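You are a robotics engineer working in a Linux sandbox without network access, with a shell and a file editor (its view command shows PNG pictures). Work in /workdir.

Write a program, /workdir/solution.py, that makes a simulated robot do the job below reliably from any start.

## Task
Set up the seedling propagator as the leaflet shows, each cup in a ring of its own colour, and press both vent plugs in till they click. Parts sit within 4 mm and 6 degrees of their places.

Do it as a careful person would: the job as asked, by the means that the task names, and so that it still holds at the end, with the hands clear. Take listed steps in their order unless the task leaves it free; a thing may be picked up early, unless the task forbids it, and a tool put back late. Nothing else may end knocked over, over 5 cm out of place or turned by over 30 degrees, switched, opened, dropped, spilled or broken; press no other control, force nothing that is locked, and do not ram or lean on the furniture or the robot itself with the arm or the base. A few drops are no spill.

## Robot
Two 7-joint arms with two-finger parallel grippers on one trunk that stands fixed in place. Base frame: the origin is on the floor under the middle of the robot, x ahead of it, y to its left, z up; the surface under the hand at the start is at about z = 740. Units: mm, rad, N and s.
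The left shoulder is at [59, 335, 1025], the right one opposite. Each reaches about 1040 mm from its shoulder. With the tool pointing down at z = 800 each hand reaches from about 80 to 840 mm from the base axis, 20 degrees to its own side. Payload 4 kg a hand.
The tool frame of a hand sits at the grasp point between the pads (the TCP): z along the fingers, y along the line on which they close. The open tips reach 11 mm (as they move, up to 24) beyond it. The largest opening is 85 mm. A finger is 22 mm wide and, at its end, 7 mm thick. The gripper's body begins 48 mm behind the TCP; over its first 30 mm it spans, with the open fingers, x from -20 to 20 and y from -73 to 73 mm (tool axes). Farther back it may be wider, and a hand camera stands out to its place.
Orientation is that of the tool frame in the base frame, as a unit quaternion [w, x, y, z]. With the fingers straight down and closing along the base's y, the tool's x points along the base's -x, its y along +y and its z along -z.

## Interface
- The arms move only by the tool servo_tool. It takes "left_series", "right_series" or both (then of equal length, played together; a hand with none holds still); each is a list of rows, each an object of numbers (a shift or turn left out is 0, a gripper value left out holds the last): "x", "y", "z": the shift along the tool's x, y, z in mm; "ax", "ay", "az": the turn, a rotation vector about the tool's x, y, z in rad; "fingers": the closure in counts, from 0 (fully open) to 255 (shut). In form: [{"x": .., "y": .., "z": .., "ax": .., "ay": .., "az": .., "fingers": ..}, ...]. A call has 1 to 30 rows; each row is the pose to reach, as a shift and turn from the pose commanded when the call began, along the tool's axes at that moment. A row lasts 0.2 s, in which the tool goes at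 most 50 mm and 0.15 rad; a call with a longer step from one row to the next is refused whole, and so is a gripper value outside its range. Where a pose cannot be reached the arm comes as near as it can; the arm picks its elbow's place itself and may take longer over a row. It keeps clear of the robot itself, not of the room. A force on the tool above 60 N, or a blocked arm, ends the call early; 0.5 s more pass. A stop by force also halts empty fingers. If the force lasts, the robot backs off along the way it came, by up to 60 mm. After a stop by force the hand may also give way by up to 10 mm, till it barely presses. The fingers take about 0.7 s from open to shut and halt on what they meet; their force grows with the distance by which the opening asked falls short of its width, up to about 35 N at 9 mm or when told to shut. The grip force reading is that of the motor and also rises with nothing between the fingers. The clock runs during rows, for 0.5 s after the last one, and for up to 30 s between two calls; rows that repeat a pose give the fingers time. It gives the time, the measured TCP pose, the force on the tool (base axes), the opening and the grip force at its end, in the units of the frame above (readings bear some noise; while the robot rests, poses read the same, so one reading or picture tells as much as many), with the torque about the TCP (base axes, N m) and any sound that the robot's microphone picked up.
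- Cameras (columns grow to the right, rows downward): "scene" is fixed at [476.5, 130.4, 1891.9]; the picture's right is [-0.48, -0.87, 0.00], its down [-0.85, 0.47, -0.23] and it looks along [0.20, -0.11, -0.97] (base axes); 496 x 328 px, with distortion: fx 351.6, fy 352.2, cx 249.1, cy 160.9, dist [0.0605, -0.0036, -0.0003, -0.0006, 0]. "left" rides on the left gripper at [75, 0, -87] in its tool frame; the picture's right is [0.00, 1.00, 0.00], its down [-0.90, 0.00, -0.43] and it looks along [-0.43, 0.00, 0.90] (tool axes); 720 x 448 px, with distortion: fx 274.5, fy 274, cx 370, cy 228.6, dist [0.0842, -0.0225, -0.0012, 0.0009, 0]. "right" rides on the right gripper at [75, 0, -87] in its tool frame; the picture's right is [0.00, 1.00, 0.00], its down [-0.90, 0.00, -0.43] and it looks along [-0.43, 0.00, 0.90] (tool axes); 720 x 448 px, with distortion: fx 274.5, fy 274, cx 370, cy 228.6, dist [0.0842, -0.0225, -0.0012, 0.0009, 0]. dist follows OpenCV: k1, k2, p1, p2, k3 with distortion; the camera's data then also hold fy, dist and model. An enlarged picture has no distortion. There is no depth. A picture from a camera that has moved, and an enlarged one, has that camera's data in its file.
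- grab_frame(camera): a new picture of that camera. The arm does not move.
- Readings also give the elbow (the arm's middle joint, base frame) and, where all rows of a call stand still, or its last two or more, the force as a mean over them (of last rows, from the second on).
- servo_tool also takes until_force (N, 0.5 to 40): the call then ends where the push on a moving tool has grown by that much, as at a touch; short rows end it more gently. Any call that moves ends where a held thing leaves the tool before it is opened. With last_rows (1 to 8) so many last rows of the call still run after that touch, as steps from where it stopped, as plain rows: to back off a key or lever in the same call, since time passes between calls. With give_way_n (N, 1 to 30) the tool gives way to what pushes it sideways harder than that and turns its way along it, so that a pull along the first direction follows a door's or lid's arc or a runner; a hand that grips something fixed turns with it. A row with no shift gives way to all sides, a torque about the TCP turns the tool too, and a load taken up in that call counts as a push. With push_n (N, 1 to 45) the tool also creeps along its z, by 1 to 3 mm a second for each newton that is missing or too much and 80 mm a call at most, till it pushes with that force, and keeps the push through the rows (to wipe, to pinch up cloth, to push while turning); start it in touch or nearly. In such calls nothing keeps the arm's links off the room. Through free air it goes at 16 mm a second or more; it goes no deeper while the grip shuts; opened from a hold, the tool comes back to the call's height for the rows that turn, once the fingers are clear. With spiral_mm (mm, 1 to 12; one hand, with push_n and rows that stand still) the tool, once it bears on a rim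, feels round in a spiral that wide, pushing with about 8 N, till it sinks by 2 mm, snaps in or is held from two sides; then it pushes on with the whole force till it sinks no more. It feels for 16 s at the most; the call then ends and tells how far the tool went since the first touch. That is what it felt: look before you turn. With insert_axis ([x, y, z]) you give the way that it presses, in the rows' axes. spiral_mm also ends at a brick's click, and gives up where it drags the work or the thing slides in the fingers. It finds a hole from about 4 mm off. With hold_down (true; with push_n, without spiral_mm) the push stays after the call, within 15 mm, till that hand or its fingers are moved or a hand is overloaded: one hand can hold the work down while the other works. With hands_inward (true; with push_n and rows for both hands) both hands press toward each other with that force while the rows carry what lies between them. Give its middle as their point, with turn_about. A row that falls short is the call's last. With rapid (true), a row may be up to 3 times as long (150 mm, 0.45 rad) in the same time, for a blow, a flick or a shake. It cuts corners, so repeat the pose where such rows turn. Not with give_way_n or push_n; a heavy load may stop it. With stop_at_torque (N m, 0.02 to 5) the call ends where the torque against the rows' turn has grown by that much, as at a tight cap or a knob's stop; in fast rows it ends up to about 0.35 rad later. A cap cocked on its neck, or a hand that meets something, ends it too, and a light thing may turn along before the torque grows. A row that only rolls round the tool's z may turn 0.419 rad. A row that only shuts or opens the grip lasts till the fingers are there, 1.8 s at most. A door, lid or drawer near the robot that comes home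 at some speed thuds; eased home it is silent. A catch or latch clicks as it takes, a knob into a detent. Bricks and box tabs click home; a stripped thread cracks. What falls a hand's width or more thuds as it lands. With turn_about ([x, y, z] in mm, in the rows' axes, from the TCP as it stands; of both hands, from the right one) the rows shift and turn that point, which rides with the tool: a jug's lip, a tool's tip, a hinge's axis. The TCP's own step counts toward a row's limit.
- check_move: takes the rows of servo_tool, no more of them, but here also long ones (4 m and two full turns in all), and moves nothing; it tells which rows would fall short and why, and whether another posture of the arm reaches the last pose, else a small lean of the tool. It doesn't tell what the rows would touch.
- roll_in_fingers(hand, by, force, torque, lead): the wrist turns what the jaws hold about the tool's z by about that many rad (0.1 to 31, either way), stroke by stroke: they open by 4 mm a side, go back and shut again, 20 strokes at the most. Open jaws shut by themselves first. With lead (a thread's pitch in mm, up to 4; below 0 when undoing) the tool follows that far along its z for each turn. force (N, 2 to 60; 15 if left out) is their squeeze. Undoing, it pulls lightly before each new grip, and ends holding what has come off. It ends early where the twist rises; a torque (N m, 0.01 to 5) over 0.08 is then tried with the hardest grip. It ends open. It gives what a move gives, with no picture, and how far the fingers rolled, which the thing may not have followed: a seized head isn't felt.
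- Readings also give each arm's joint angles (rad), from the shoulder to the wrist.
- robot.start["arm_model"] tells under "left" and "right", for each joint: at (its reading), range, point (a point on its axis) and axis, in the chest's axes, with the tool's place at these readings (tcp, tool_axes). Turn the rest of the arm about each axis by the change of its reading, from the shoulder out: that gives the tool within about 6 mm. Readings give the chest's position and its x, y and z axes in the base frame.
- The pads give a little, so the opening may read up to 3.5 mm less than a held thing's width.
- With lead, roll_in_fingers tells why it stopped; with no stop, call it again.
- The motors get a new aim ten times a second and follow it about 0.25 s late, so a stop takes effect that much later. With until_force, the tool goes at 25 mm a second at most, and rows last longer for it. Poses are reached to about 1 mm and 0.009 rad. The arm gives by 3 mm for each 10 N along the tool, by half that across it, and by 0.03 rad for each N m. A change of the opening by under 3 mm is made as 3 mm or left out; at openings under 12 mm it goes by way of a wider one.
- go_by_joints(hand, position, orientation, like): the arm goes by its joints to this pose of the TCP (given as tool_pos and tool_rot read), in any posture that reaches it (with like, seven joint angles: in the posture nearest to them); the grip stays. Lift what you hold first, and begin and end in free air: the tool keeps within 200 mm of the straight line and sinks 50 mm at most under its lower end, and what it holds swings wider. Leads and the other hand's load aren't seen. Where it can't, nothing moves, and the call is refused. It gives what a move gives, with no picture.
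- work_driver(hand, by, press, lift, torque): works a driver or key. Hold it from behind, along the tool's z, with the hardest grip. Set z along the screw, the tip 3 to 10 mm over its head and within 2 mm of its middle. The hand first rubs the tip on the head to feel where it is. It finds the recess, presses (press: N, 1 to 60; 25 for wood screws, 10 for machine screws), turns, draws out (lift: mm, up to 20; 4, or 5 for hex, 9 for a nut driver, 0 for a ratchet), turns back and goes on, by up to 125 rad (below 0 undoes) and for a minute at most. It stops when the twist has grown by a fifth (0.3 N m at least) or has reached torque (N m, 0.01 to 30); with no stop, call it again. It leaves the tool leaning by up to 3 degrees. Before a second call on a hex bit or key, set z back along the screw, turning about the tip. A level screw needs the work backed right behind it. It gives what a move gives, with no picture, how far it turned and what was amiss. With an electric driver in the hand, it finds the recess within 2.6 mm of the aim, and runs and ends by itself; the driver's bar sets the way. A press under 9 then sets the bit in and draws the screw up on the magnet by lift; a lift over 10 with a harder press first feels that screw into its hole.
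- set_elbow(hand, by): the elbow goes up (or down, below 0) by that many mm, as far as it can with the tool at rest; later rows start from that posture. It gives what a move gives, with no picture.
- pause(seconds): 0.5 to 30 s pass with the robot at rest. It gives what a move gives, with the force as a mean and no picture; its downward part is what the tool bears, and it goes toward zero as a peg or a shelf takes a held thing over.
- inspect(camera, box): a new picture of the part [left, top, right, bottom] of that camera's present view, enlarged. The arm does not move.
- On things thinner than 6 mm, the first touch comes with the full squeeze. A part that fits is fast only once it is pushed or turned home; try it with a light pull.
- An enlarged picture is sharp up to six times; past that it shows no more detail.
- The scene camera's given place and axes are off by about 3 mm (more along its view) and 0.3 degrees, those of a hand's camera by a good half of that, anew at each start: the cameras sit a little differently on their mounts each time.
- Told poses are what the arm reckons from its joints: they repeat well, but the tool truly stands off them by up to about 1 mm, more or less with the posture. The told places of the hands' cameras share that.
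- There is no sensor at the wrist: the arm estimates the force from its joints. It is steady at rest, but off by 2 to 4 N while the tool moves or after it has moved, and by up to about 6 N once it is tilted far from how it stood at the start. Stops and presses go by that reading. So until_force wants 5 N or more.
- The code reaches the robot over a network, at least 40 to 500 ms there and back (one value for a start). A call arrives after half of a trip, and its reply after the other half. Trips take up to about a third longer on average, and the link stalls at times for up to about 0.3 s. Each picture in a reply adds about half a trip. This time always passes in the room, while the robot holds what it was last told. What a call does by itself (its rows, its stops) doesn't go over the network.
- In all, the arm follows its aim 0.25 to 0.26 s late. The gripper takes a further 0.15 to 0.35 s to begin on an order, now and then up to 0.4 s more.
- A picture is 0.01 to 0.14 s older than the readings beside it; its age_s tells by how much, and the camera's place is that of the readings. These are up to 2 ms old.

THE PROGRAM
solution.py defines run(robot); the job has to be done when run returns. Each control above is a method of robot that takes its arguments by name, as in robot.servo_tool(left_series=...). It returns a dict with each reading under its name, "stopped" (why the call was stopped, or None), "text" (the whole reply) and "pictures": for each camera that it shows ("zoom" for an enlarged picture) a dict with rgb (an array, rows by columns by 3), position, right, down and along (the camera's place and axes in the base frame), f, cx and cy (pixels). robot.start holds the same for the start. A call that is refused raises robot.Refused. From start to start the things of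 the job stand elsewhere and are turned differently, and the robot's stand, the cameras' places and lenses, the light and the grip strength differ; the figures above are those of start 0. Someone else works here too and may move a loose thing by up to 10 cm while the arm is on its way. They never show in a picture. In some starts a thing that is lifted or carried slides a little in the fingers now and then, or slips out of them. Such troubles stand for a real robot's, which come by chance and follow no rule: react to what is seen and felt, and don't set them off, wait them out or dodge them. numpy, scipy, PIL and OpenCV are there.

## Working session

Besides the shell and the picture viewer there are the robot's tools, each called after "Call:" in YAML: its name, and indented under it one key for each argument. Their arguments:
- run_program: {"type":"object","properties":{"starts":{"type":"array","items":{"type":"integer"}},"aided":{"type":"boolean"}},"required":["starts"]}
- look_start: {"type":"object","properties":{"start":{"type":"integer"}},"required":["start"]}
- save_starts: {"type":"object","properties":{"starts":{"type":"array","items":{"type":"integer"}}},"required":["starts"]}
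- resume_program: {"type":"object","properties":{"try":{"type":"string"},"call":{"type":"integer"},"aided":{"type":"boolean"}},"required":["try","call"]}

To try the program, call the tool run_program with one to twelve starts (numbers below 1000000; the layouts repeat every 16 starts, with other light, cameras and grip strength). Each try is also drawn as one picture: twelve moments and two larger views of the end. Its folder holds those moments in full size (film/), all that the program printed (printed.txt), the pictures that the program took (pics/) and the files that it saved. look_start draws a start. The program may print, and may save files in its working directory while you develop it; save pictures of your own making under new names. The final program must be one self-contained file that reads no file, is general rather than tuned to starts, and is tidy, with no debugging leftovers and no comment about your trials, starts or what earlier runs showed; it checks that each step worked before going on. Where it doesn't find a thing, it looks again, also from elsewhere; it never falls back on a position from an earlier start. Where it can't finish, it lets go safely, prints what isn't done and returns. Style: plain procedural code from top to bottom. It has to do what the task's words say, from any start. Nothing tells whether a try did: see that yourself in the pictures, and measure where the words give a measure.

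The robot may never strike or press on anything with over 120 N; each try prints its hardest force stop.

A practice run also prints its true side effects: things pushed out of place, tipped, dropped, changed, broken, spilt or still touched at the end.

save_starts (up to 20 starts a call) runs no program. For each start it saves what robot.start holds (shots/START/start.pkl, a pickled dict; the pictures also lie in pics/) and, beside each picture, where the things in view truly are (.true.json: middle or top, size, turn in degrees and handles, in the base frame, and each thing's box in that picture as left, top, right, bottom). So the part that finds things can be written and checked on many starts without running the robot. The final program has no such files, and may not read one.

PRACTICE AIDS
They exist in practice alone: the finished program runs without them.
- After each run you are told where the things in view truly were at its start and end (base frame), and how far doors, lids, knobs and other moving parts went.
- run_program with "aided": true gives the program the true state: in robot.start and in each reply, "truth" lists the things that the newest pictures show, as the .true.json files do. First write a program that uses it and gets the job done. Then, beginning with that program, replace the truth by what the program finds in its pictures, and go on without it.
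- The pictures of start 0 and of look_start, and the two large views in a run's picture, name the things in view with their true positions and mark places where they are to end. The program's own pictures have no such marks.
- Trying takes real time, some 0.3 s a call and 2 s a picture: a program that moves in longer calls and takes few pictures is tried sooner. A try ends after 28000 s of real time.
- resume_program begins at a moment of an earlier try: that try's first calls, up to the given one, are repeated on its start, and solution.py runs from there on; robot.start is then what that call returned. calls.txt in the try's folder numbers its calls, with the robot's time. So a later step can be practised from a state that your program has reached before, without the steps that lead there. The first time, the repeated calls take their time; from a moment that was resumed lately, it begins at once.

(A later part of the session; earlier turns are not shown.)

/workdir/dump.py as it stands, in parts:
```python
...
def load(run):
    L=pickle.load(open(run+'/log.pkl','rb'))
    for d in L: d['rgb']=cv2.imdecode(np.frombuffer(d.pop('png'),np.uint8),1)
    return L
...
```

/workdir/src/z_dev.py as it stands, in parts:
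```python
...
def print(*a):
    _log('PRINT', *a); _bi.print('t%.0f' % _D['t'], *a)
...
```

```bash
cd /workdir; cat src/z_dev.py; cat build.sh; cat src/m.py; ls runs/051_start1028/pics/*.png | xargs -n1 basename | tr '\n' ' '; grep -v servo_tool runs/051_start1028/calls.txt | tr '\n' ';' | cut -c1-3000
```

```text
# ======== development wrapper (not part of the final program)
import pickle as _pickle, builtins as _bi, time as _time, traceback as _tb
_OUT = open('log.txt', 'w'); _LOG = []; _D = dict(calls=0, truth=[], known={}, t=0, elbow=1e9, rel=None)
np.set_printoptions(precision=1, suppress=True, linewidth=220)
def name(k, c): return c + ' ' + k if c else k
def _log(*a): _bi.print(*a, file=_OUT, flush=True)
def print(*a):
    _log('PRINT', *a); _bi.print('t%.0f' % _D['t'], *a)
class _Stop(BaseException): pass
def _tp(t): return np.array([t['centre'][0], t['centre'][1], t['yaw'], t['foot_top_z'][0] - TABLE])
def _true(kind, pose):
    c = [t for t in _D['truth'] if t['name'].endswith('dome' if kind == 'vent' else 'base' if kind == 'socket' else kind)]
    if not c: return None
    ps = [(_tp(t), t['tilt']) for t in c]
    if kind == 'vent': ps = [(np.r_[place(p, uv)[:2], p[2:]], tl) for p, tl in ps for uv in VENTS]
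    if kind == 'socket': ps = [(np.r_[place(p, uv)[:2], p[2:]], tl) for p, tl in ps for uv in SOCKETS]
    return min(ps, key=lambda p: apart(p[0], pose))
def _err(kind, pose):
    t = _true(kind, pose)
    if t is None: return ''
    e = pose - t[0]; e[2] = 0 if kind in ROUND + ('vent', 'socket') else wrap(e[2], 180)
    return 'err %s tilt %s' % (e, t[1])
def _watch(r):
    if 'truth' not in r: return
    _D['truth'] = r['truth']; load = S.get('load')
    if load and 'left_tool_pos' in r:
        w, x, y, z = r[load['hand'] + '_tool_rot']; R = Rotation.from_quat([x, y, z, w]).as_matrix(); p = np.array(r[load['hand'] + '_tool_pos'])
        c = [t for t in r['truth'] if t['name'].endswith(load['thing']['kind'].split()[-1])]
        if c:
            t = min(c, key=lambda t: np.linalg.norm(t['centre'] - p)); rel = R.T @ (t['centre'] - p)
            if _D['rel'] is not None and (np.linalg.norm(rel - _D['rel'][0]) > 2.5 or abs(t['tilt'] - _D['rel'][1]) > 2):
                _log('SLID', t['name'], r['t'], 'tool frame', rel - _D['rel'][0], 'world', R @ (rel - _D['rel'][0]), 'tilt', t['tilt'], 'at', t['centre'])
            _D['rel'] = (rel, t['tilt'])
    elif not load: _D['rel'] = None
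class _Proxy:
    def __init__(s, r): s._r = r; s.start = r.start; s.Refused = r.Refused
    def __getattr__(s, k):
        def call(**kw):
            _D['calls'] += 1
            if _D['calls'] > 1000: raise _Stop('call cap')
            st = [f.name for f in _tb.extract_stack()[:-1] if not f.name.startswith(('_', '<')) and f.name not in ('servo', 'shoot', 'run')]
            st = [n for n in st if n not in ('assemble', 'advance', 'install')]; st = '/'.join(st[-4:])
            try: r = getattr(s._r, k)(**kw)
            except s.Refused as e:
                _log('REFUSED', st, e); raise
            _watch(r)
            if k == 'grab_frame':
                h = kw['camera']; pic = r['pictures'][h]; d = {a: b for a, b in pic.items() if a != 'rgb'}; p, R = tool(h); sn = stance(h)
                d.update(png=cv2.imencode('.png', pic['rgb'])[1].tobytes(), truth=r.get('truth'), tag=st + ' ' + _D.get('kind', ''), hand=h, p=p, R=R, width=opening(h), az=sn[3], tilt=sn[4], tint=S['tint'].get(h))
                _LOG.append(d); _log('  #%d pic %d %s' % (_D['calls'], len(_LOG) - 1, st))
            elif 't' in r:
                _D['t'] = r['t']; h = kw.get('hand') or ('left' if 'left_series' in kw else 'right')
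                extra = [(a, r[a]) for a in r if a not in ('stopped', 'text', 't', 'chest position', 'chest axes', 'truth', 'pictures') and not a.startswith(('left_', 'right_', 'stopped')) and 'allow' not in a]
                _log('  #%d %.0f %s %s %s F%s w%.1f el%s q%s' % (_D['calls'], r['t'], st, h[0], r[h + '_tool_pos'], r[h + '_ft_force'], r[h + '_gripper_width'], [int(v) for v in r[h + '_elbow']], [round(v, 1) for v in r[h + '_joint angles']]), (r['stopped'] or '')[:110], str(extra)[:220] if extra else '')
                if things('table'): _D['elbow'] = min(_D['elbow'], r['right_elbow'][1] - the('table')['pose'][1] + 612)
            return r
        return call
_fit = fit
def fit(pic, kind, pose, *a):
    m, q = _fit(pic, kind, pose, *a); _log('    fit %s %.2f %s %s' % (kind, m, q, _err(kind, q))); return m, q
_take_stock = take_stock
def take_stock(pics):
    _take_stock(pics)
    _log('STOCK', '; '.join('%s %s %s' % (name(t['kind'], t.get('colour')), t['pose'], t['slot'] if t['slot'] is not None else '%.2f' % t.get('score', 0)) for t in S['things']))
    if SURVEY_ONLY: raise _Stop('survey only')
_plan_for = plan_for
def plan_for(thing, goal):
    t0 = _time.process_time(); _D['kind'] = thing['kind']; p = _plan_for(thing, goal)
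    if p is None: _log('PLAN none', thing['kind'], thing['pose'], '%.1fs' % (_time.process_time() - t0)); return p
    if 'way' in p: _log('PLAN roll', thing['kind'], thing['pose'], p['way'], 'effort %.1f' % p['effort'], p['hand'], p['take'][3:]); return p
    _log('PLAN', name(thing['kind'], thing['colour']), thing['pose'], '->', p['goal'], 'effort %.1f' % p['effort'], p['hand'], p['take'][3:], p['put'][3:], p['grip']['width'], '%.1fs' % (_time.process_time() - t0)); return p
_feel_down = feel_down
def feel_down(hand, station, step, force):
    v = _feel_down(hand, station, step, force); load = S['load']; txt = ''
    if load and _D['truth'] and load['thing']['kind'] in STEPS:
        k = load['thing']['kind']; t = _true(k, load_pose()); c = _true(STEPS[k][0], load_pose())
        if t and c:
            g = min((np.r_[place(c[0], uv)[:2], c[0][2]] for uv in STEPS[k][1]), key=lambda g: apart(g, t[0]))
            txt = '%s true off %s yaw %.0f z %.0f tilt %s' % (k, t[0][:2] - g[:2], 0 if k in ROUND else wrap(t[0][2] - g[2], 180), t[0][3], t[1])
    _log('    FELT%d short %.1f miss %s %s' % (step, v, (stance(hand) - station)[:2], txt)); return v
_examine = examine
def examine(thing, plan):
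    ok = _examine(thing, plan); _log('    EXAMINED', ok, thing['kind'], thing['colour'], thing['pose'], '%.2f' % thing['score']); return ok
_run = run
def _brief():
    out = []
    for t in _D['truth']:
        if t['tilt'] > 3: out.append('%s TILT %s at %s' % (t['name'], t['tilt'], t['centre']))
    return out
def run(robot):
    try: _run(_Proxy(robot))
    except _Stop as e: print('STOP', e)
    finally:
        _pickle.dump(_LOG, open('log.pkl', 'wb')); print('calls', _D['calls'], 'elbow-wall', round(_D['elbow']), 'lens', {h[0]: round(float(v), 3) for h, v in S['lens'].items()}, 'cpu', round(_time.process_time()), *_brief())
#!/bin/bash
# usage: build.sh final|dev|survey
cd /workdir; cat src/[a-f]_*.py > final.py
case $1 in
 final) cp final.py solution.py;;
 dev) (cat final.py src/z_dev.py; echo "SURVEY_ONLY = False") > solution.py;;
 survey) (cat final.py src/z_dev.py; echo "SURVEY_ONLY = True") > solution.py;;
esac
python3 -m py_compile solution.py && wc -l final.py; python3 -m pyflakes final.py 2>/dev/null
import sys; sys.path.insert(0,'/workdir')
from dump import *; import glob
ims=[];lab=[]
for a in sys.argv[1:]:
    r,ii=a.split(':'); L=load(glob.glob('/workdir/runs/'+r.replace('_','_start'))[0])
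    for i in ii.split(','): ims.append(L[int(i)]['rgb']); lab.append('%s %s %s'%(r,i,L[int(i)]['tag']))
n=len(ims); cols=2 if n<=6 else 3 if n<=12 else 4
montage(ims,lab,cols,'/workdir/pics/m0.png',{2:1,3:0.7,4:0.5}[cols])
000_left.png 000_right.png 000_scene.png 010_left.png 013_left.png 015_left.png 019_right.png 021_right.png 024_right.png 027_right.png 031_right.png 037_right.png 048_right.png 057_left.png 061_left.png 066_left.png 112_left.png 114_left.png 118_left.png 122_left.png 130_left.png 137_right.png 141_right.png 146_right.png 157_right.png 161_right.png 168_left.png 171_left.png 173_left.png 176_right.png 179_right.png 184_right.png 188_right.png 207_left.png 209_left.png 211_left.png 214_right.png 218_right.png 222_right.png 226_right.png 243_left.png 245_left.png 248_left.png 251_right.png 254_right.png 258_right.png 262_right.png 279_left.png 281_left.png 283_left.png 288_right.png 291_right.png 295_right.png 299_right.png 316_left.png 318_left.png 320_left.png 323_right.png 326_right.png 330_right.png 333_right.png 350_left.png 352_left.png 354_left.png 357_right.png 360_right.png 363_right.png 367_right.png 383_left.png 386_left.png 388_left.png 391_right.png 394_right.png 397_right.png 401_right.png 8 19.5 s grab_frame;10 22.4 s grab_frame;12 25.8 s grab_frame;15 31.2 s grab_frame;17 34.1 s grab_frame;19 37.5 s grab_frame;21 63.5 s grab_frame;24 69.8 s grab_frame;29 76.8 s grab_frame;38 88.4 s grab_frame;45 101.4 s grab_frame;48 107.7 s grab_frame;52 113.5 s grab_frame;92 161.4 s grab_frame;94 165.3 s grab_frame;97 171.6 s grab_frame;101 176.8 s grab_frame;108 186.4 s grab_frame;114 197.0 s grab_frame;117 202.7 s grab_frame;122 209.3 s grab_frame;132 221.9 s grab_frame;135 226.1 s grab_frame;142 237.7 s grab_frame;144 240.6 s grab_frame;146 244.0 s grab_frame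;149 249.4 s grab_frame;152 253.0 s grab_frame;156 258.0 s grab_frame;159 288.6 s grab_frame;176 322.6 s grab_frame;178 325.4 s grab_frame;180 328.9 s grab_frame;183 334.2 s grab_frame;186 337.8 s grab_frame;190 342.8 s grab_frame;193 370.2 s grab_frame;209 405.1 s grab_frame;211 407.9 s grab_frame;213 411.4 s grab_frame;216 417.1 s grab_frame;219 420.8 s grab_frame;223 425.7 s grab_frame;226 454.7 s grab_frame;242 489.8 s grab_frame;244 492.7 s grab_frame;246 496.1 s grab_frame;250 502.8 s grab_frame;253 506.4 s grab_frame;257 511.5 s grab_frame;260 540.2 s grab_frame;276 574.7 s grab_frame;278 577.6 s grab_frame;280 581.0 s grab_frame;283 586.8 s grab_frame;286 590.4 s grab_frame;290 595.4 s grab_frame;292 621.8 s grab_frame;308 656.7 s grab_frame;310 659.5 s grab_frame;312 663.0 s grab_frame;315 668.3 s grab_frame;318 672.0 s grab_frame;321 676.2 s grab_frame;324 704.7 s grab_frame;340 739.8 s grab_frame;342 742.6 s grab_frame;344 746.1 s grab_frame;347 751.4 s grab_frame;350 755.0 s grab_frame;353 759.3 s grab_frame;356 790.9 s grab_frame;
```

```bash
cd /workdir; python3 - <<'E'
import json,glob,numpy as np
for f in sorted(glob.glob('runs/051_start1028/pics/*.json')):
    if 'true' in f: continue
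    d=json.load(open(f)); print(f.split('/')[-1], np.round(d['position']), np.round(d['along'],2))
E
```

```text
000_left.json [ 411.  539. 1116.] [ 0.43 -0.   -0.9 ]
000_right.json [ 460. -461. 1070.] [ 0.43 -0.   -0.9 ]
000_scene.json [ 329.  542. 1728.] [ 0.37 -0.53 -0.76]
010_left.json [ 555.  310. 1125.] [-0.15  0.   -0.99]
013_left.json [ 726.  311. 1165.] [ 0.37 -0.   -0.93]
015_left.json [ 581.   20. 1133.] [ 0.08  0.   -1.  ]
019_right.json [ 557. -390. 1124.] [-0.15  0.   -0.99]
021_right.json [ 730. -390. 1163.] [ 0.36 -0.   -0.93]
024_right.json [ 582.  -99. 1132.] [ 0.08  0.   -1.  ]
027_right.json [ 554.   12. 1004.] [ 0.35  0.22 -0.91]
031_right.json [579.  30. 893.] [ 0.35  0.22 -0.91]
037_right.json [824. -50. 948.] [ 0.31  0.27 -0.91]
048_right.json [ 838.  -36. 1008.] [ 0.31  0.27 -0.91]
057_left.json [577.  -0. 992.] [ 0.55 -0.32 -0.77]
061_left.json [605. -18. 882.] [ 0.55 -0.32 -0.77]
066_left.json [ 795. -112.  937.] [ 0.49 -0.41 -0.77]
112_left.json [ 817. -130.  995.] [ 0.48 -0.42 -0.77]
114_left.json [ 700.   81. 1009.] [ 0.16 -0.05 -0.99]
118_left.json [730.  68. 898.] [ 0.16 -0.06 -0.99]
122_left.json [712.  -6. 952.] [ 0.16  0.02 -0.99]
130_left.json [7.350e+02 1.000e+00 1.012e+03] [ 0.16  0.02 -0.99]
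137_right.json [ 562. -177. 1005.] [ 0.07  0.02 -1.  ]
141_right.json [ 589. -166.  896.] [ 0.08  0.02 -1.  ]
146_right.json [ 726. -189.  949.] [ 0.08 -0.01 -1.  ]
157_right.json [ 747. -190. 1009.] [ 0.07 -0.01 -1.  ]
161_right.json [776. -94. 999.] [ 0.17  0.   -0.99]
168_left.json [ 569.  354. 1125.] [-0.15 -0.   -0.99]
171_left.json [ 742.  354. 1164.] [ 0.36 -0.   -0.93]
173_left.json [ 594.   62. 1133.] [ 0.08 -0.   -1.  ]
176_right.json [ 571. -346. 1124.] [-0.15 -0.   -0.99]
179_right.json [ 742. -346. 1163.] [ 0.37 -0.   -0.93]
184_right.json [ 597.  -58. 1131.] [ 0.08  0.   -1.  ]
188_right.json [ 858. -192. 1010.] [ 0.16  0.03 -0.99]
207_left.json [ 520.  336. 1125.] [-0.15  0.   -0.99]
209_left.json [ 689.  338. 1165.] [ 0.37 -0.   -0.93]
211_left.json [ 544.   47. 1132.] [ 0.08 -0.   -1.  ]
214_right.json [ 520. -363. 1124.] [-0.14 -0.   -0.99]
218_right.json [ 692. -364. 1163.] [ 0.36  0.   -0.93]
222_right.json [ 546.  -73. 1132.] [ 0.08 -0.   -1.  ]
226_right.json [ 803. -111. 1007.] [-0.   -0.01 -1.  ]
243_left.json [ 519.  284. 1125.] [-0.15 -0.   -0.99]
245_left.json [ 690.  284. 1164.] [ 0.37  0.   -0.93]
248_left.json [ 544.   -7. 1133.] [ 0.08  0.   -1.  ]
251_right.json [ 521. -416. 1124.] [-0.15 -0.   -0.99]
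254_right.json [ 692. -416. 1163.] [ 0.36 -0.   -0.93]
258_right.json [ 546. -126. 1132.] [ 0.08 -0.   -1.  ]
262_right.json [ 777. -112. 1007.] [-0.01  0.   -1.  ]
279_left.json [ 570.  268. 1125.] [-0.15  0.   -0.99]
281_left.json [ 740.  266. 1164.] [ 0.37 -0.   -0.93]
283_left.json [ 595.  -22. 1133.] [ 0.08  0.   -1.  ]
288_right.json [ 572. -432. 1124.] [-0.15 -0.   -0.99]
291_right.json [ 741. -433. 1164.] [ 0.37 -0.   -0.93]
295_right.json [ 596. -142. 1132.] [ 0.08 -0.   -1.  ]
299_right.json [ 780. -110. 1006.] [-0.01 -0.   -1.  ]
316_left.json [ 602.  310. 1125.] [-0.15  0.   -0.99]
318_left.json [ 771.  310. 1165.] [ 0.37 -0.   -0.93]
320_left.json [ 626.   20. 1132.] [ 0.08  0.   -1.  ]
323_right.json [ 602. -390. 1124.] [-0.15 -0.   -0.99]
326_right.json [ 774. -390. 1163.] [ 0.37  0.   -0.93]
330_right.json [ 628. -100. 1132.] [ 0.08  0.   -1.  ]
333_right.json [ 804. -107. 1006.] [-0.01 -0.   -1.  ]
350_left.json [ 570.  352. 1125.] [-0.15  0.   -0.99]
352_left.json [ 741.  353. 1164.] [ 0.36  0.   -0.93]
354_left.json [ 593.   63. 1132.] [ 0.08 -0.   -1.  ]
357_right.json [ 571. -347. 1124.] [-0.15 -0.   -0.99]
360_right.json [ 741. -347. 1163.] [ 0.37  0.   -0.93]
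363_right.json [ 596.  -57. 1132.] [ 0.08 -0.   -1.  ]
367_right.json [ 781. -106. 1006.] [-0.   -0.01 -1.  ]
383_left.json [ 519.  336. 1125.] [-0.15  0.   -0.99]
386_left.json [ 690.  336. 1165.] [ 0.37 -0.   -0.93]
388_left.json [ 545.   47. 1133.] [ 0.08 -0.   -1.  ]
391_right.json [ 520. -363. 1125.] [-0.14  0.   -0.99]
394_right.json [ 692. -365. 1163.] [ 0.37  0.   -0.93]
397_right.json [ 547.  -73. 1132.] [ 0.07 -0.   -1.  ]
401_right.json [ 798. -126.  996.] [ 0.04  0.16 -0.99]
```

```bash
cd /workdir; python3 - <<'E'
import cv2,numpy as np
n=['057_left','061_left','066_left','112_left','130_left','161_right','188_right','226_right']
ims=[]
for a in n:
    im=cv2.imread('runs/051_start1028/pics/%s.png'%a); cv2.putText(im,a,(5,20),0,0.7,(0,0,255),2); ims.append(im)
cv2.imwrite('pics/m0.png',np.vstack([np.hstack(ims[i:i+2]) for i in range(0,8,2)]))
E
```

```text
(no output)
```

View /workdir/pics/m0.png

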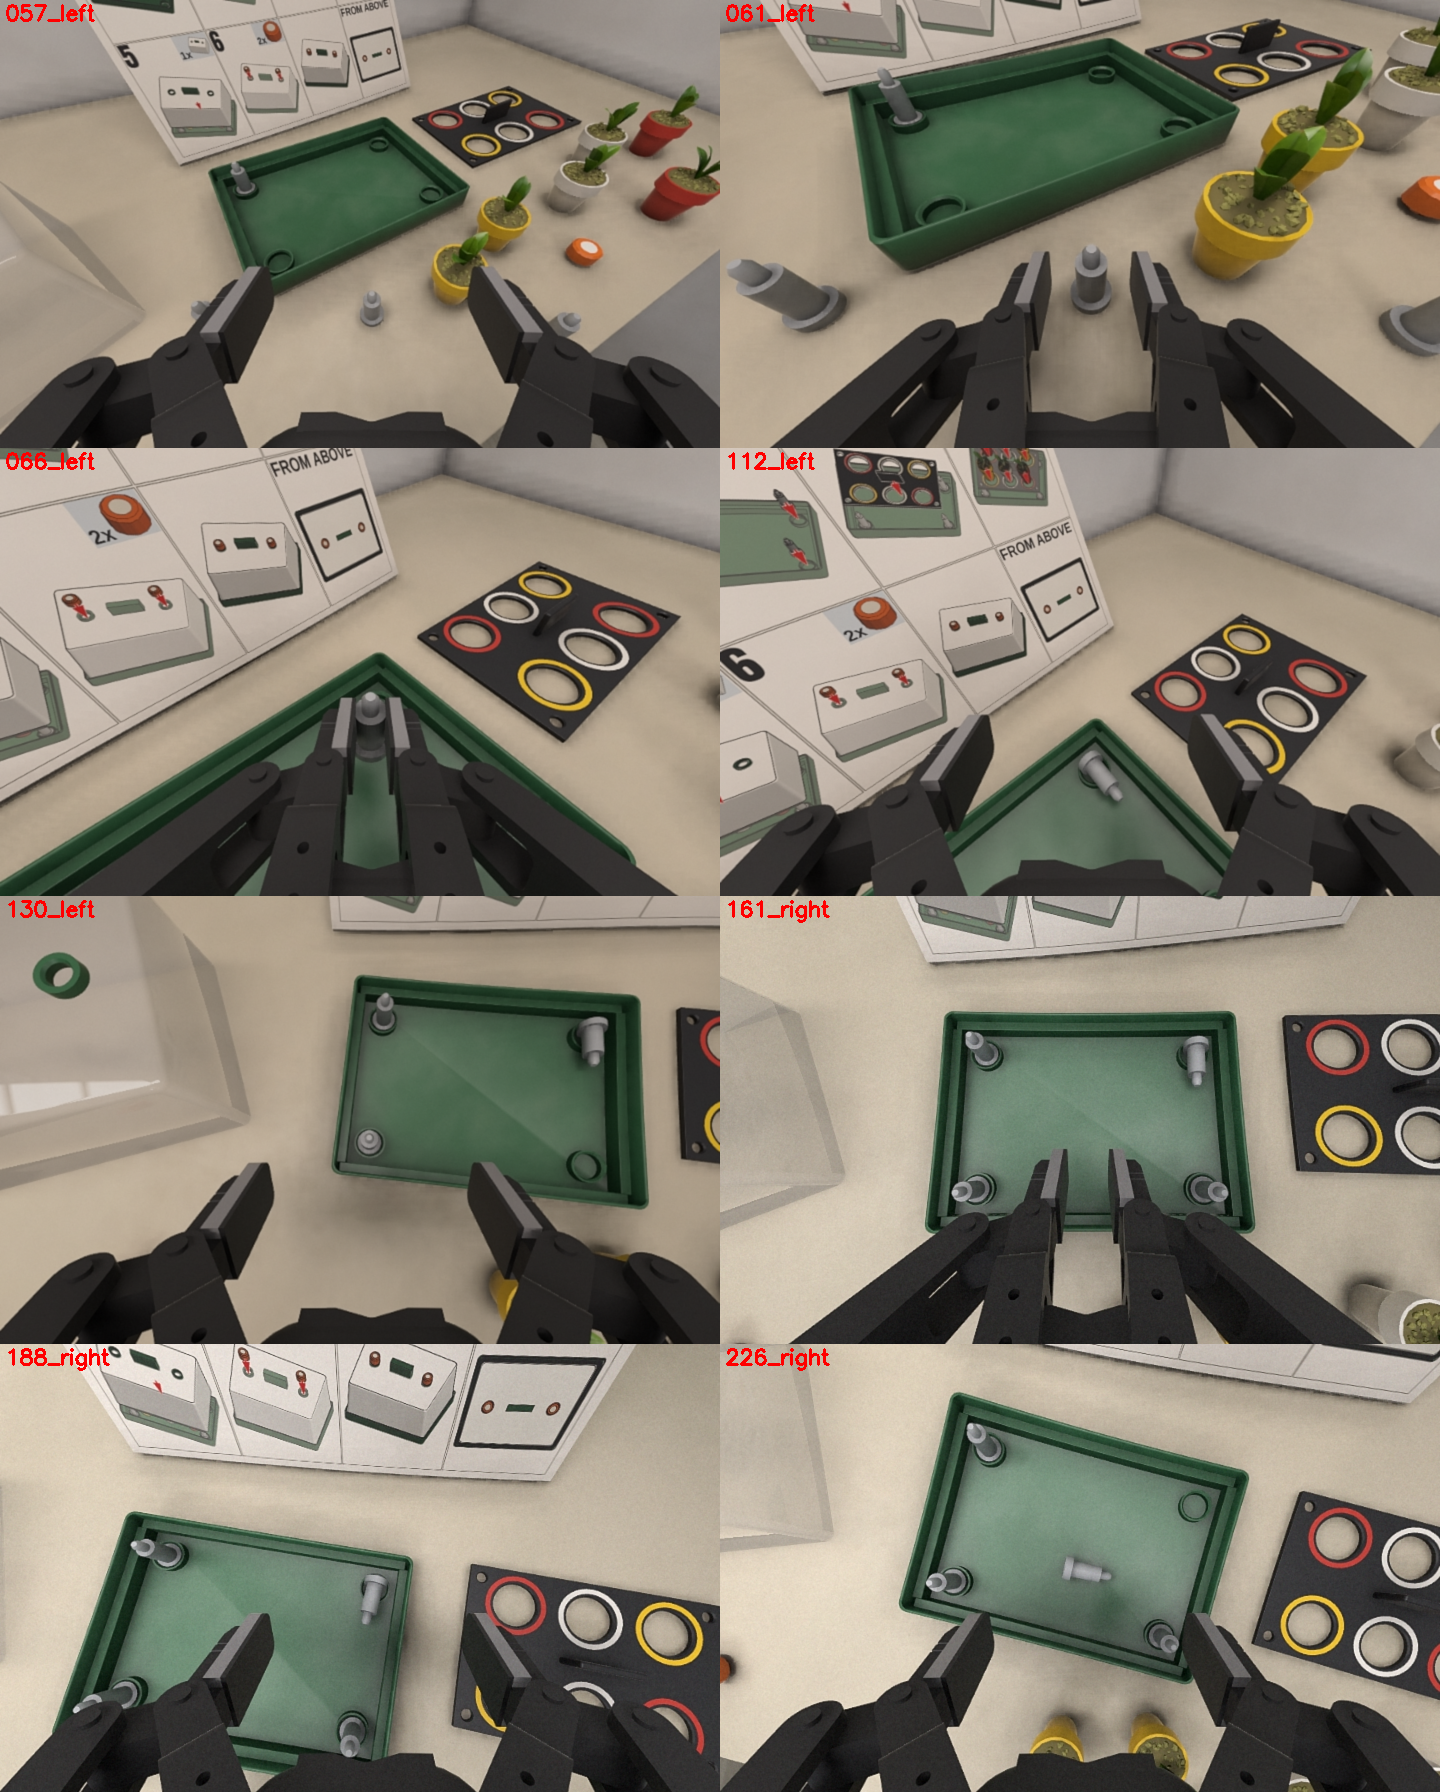

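```bash
cd /workdir; ./build.sh dev; cat src/x_mid.py | head -40; ls src
```

```text
1342 final.py

def unfold(hand): S['now'] = S['robot'].pause(seconds=0.5)
_advance = advance
def advance(kind):
    if kind == STOP_AT: raise _Stop('reached ' + kind)
    return _advance(kind)
STOP_AT = 'deck'
_ts2 = take_stock
def take_stock(pics):
    _ts2(pics)
    if S['surveys'] == 1:
        for t in things('leg'):
            for k in range(4):
                if t['pose'][3] == 4 and apart(t['pose'], slot_pose('leg', k)) < 6: t['slot'] = k
_roll = roll_clear
def roll_clear(thing, plan):
    f = lambda: [(t['centre'], t['tilt']) for t in _D['truth'] if t['tilt'] > 30]
    a = f(); _roll(thing, plan); print('ROLLED', a, f(), plan['way'], plan['hand'], plan['take'][3:])
a_head.py
b_vision.py
c_world.py
d_motion.py
e_plan.py
exp_common.py
f_job.py
kick.py
m.py
st.py
stats.py
t1.py
t10.py
t11.py
t12.py
t13.py
t14.py
t15.py
t16.py
t17.py
t18.py
t19.py
t2.py
t20.py
t21.py
t22.py
t23.py
t24.py
t25.py
t26.py
t27.py
t28.py
t29.py
t3.py
t30.py
t31.py
t32.py
t33.py
t34.py
t35.py
t36.py
t4.py
t40.py
t41.py
t42.py
t43.py
t44.py
t45.py
t46.py
t47.py
t48.py
t5.py
t50.py
t51.py
t52.py
t6.py
t7.py
t8.py
t9.py
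vt.py
x_chk.py
x_dip.py
x_drop.py
x_kick.py
x_low.py
x_mess.py
x_mid.py
x_noise.py
x_press.py
x_slip.py
x_tuck.py
z_dev.py
```

Call:
run_program:
  starts: [1028]
  aided: true

```text
start 1028: the program ran to its end; ended at 1120 s after 562 calls; force stops 0; side effects: none; picture: runs/052_start1028/film.png
truly, at the start (base frame, mm): deck leg middle [573.0, -174.0, 762.0], turned 50.0 degrees; deck leg middle [727.0, 70.0, 762.0], turned -167.0 degrees; deck leg middle [664.0, -51.0, 762.0], turned -14.0 degrees; deck leg middle [607.0, 45.0, 762.0], turned -58.0 degrees; cup deck middle [849.0, -394.0, 756.0], turned 89.0 degrees; red seedling cup middle [683.0, -503.0, 782.0], turned -66.0 degrees; white seedling cup middle [706.0, -412.0, 782.0], turned -111.0 degrees; yellow seedling cup middle [647.0, -129.0, 782.0], turned 114.0 degrees; yellow seedling cup middle [671.0, -207.0, 782.0], turned -68.0 degrees; white seedling cup middle [670.0, -321.0, 782.0], turned 88.0 degrees; red seedling cup middle [609.0, -399.0, 782.0], turned 11.0 degrees; clear dome middle [804.0, 270.0, 805.0], turned -68.0 degrees; vent plug middle [611.0, -269.0, 749.0], turned -26.0 degrees; vent plug middle [628.0, 184.0, 749.0], turned -158.0 degrees
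truly, at the end (base frame, mm): deck leg middle [762.0, -196.0, 766.0], turned 25.0 degrees; deck leg middle [760.0, 3.0, 766.0], turned -120.0 degrees; deck leg middle [886.0, 3.0, 766.0], turned -49.0 degrees; cup deck middle [825.0, -96.0, 794.0], turned 91.0 degrees; red seedling cup middle [783.0, -163.0, 791.0], turned 0.0 degrees; white seedling cup middle [783.0, -96.0, 791.0], turned -87.0 degrees; yellow seedling cup middle [783.0, -31.0, 791.0], turned 104.0 degrees; yellow seedling cup middle [867.0, -161.0, 791.0], turned -48.0 degrees; white seedling cup middle [868.0, -95.0, 791.0], turned 69.0 degrees; red seedling cup middle [867.0, -29.0, 791.0], turned 4.0 degrees; clear dome middle [824.0, -98.0, 823.0], turned -89.0 degrees; vent plug middle [824.0, -173.0, 874.0], turned -21.0 degrees; vent plug middle [823.0, -23.0, 874.0], turned -168.0 degrees
t160 Looking again, as the leg does not sit in its place
t392 Looking again, as the fallen leg was not gripped
t1120 The propagator is set up.
t1120 calls 562 elbow-wall 196 lens {'l': 1.004, 'r': 0.995} cpu 273
```

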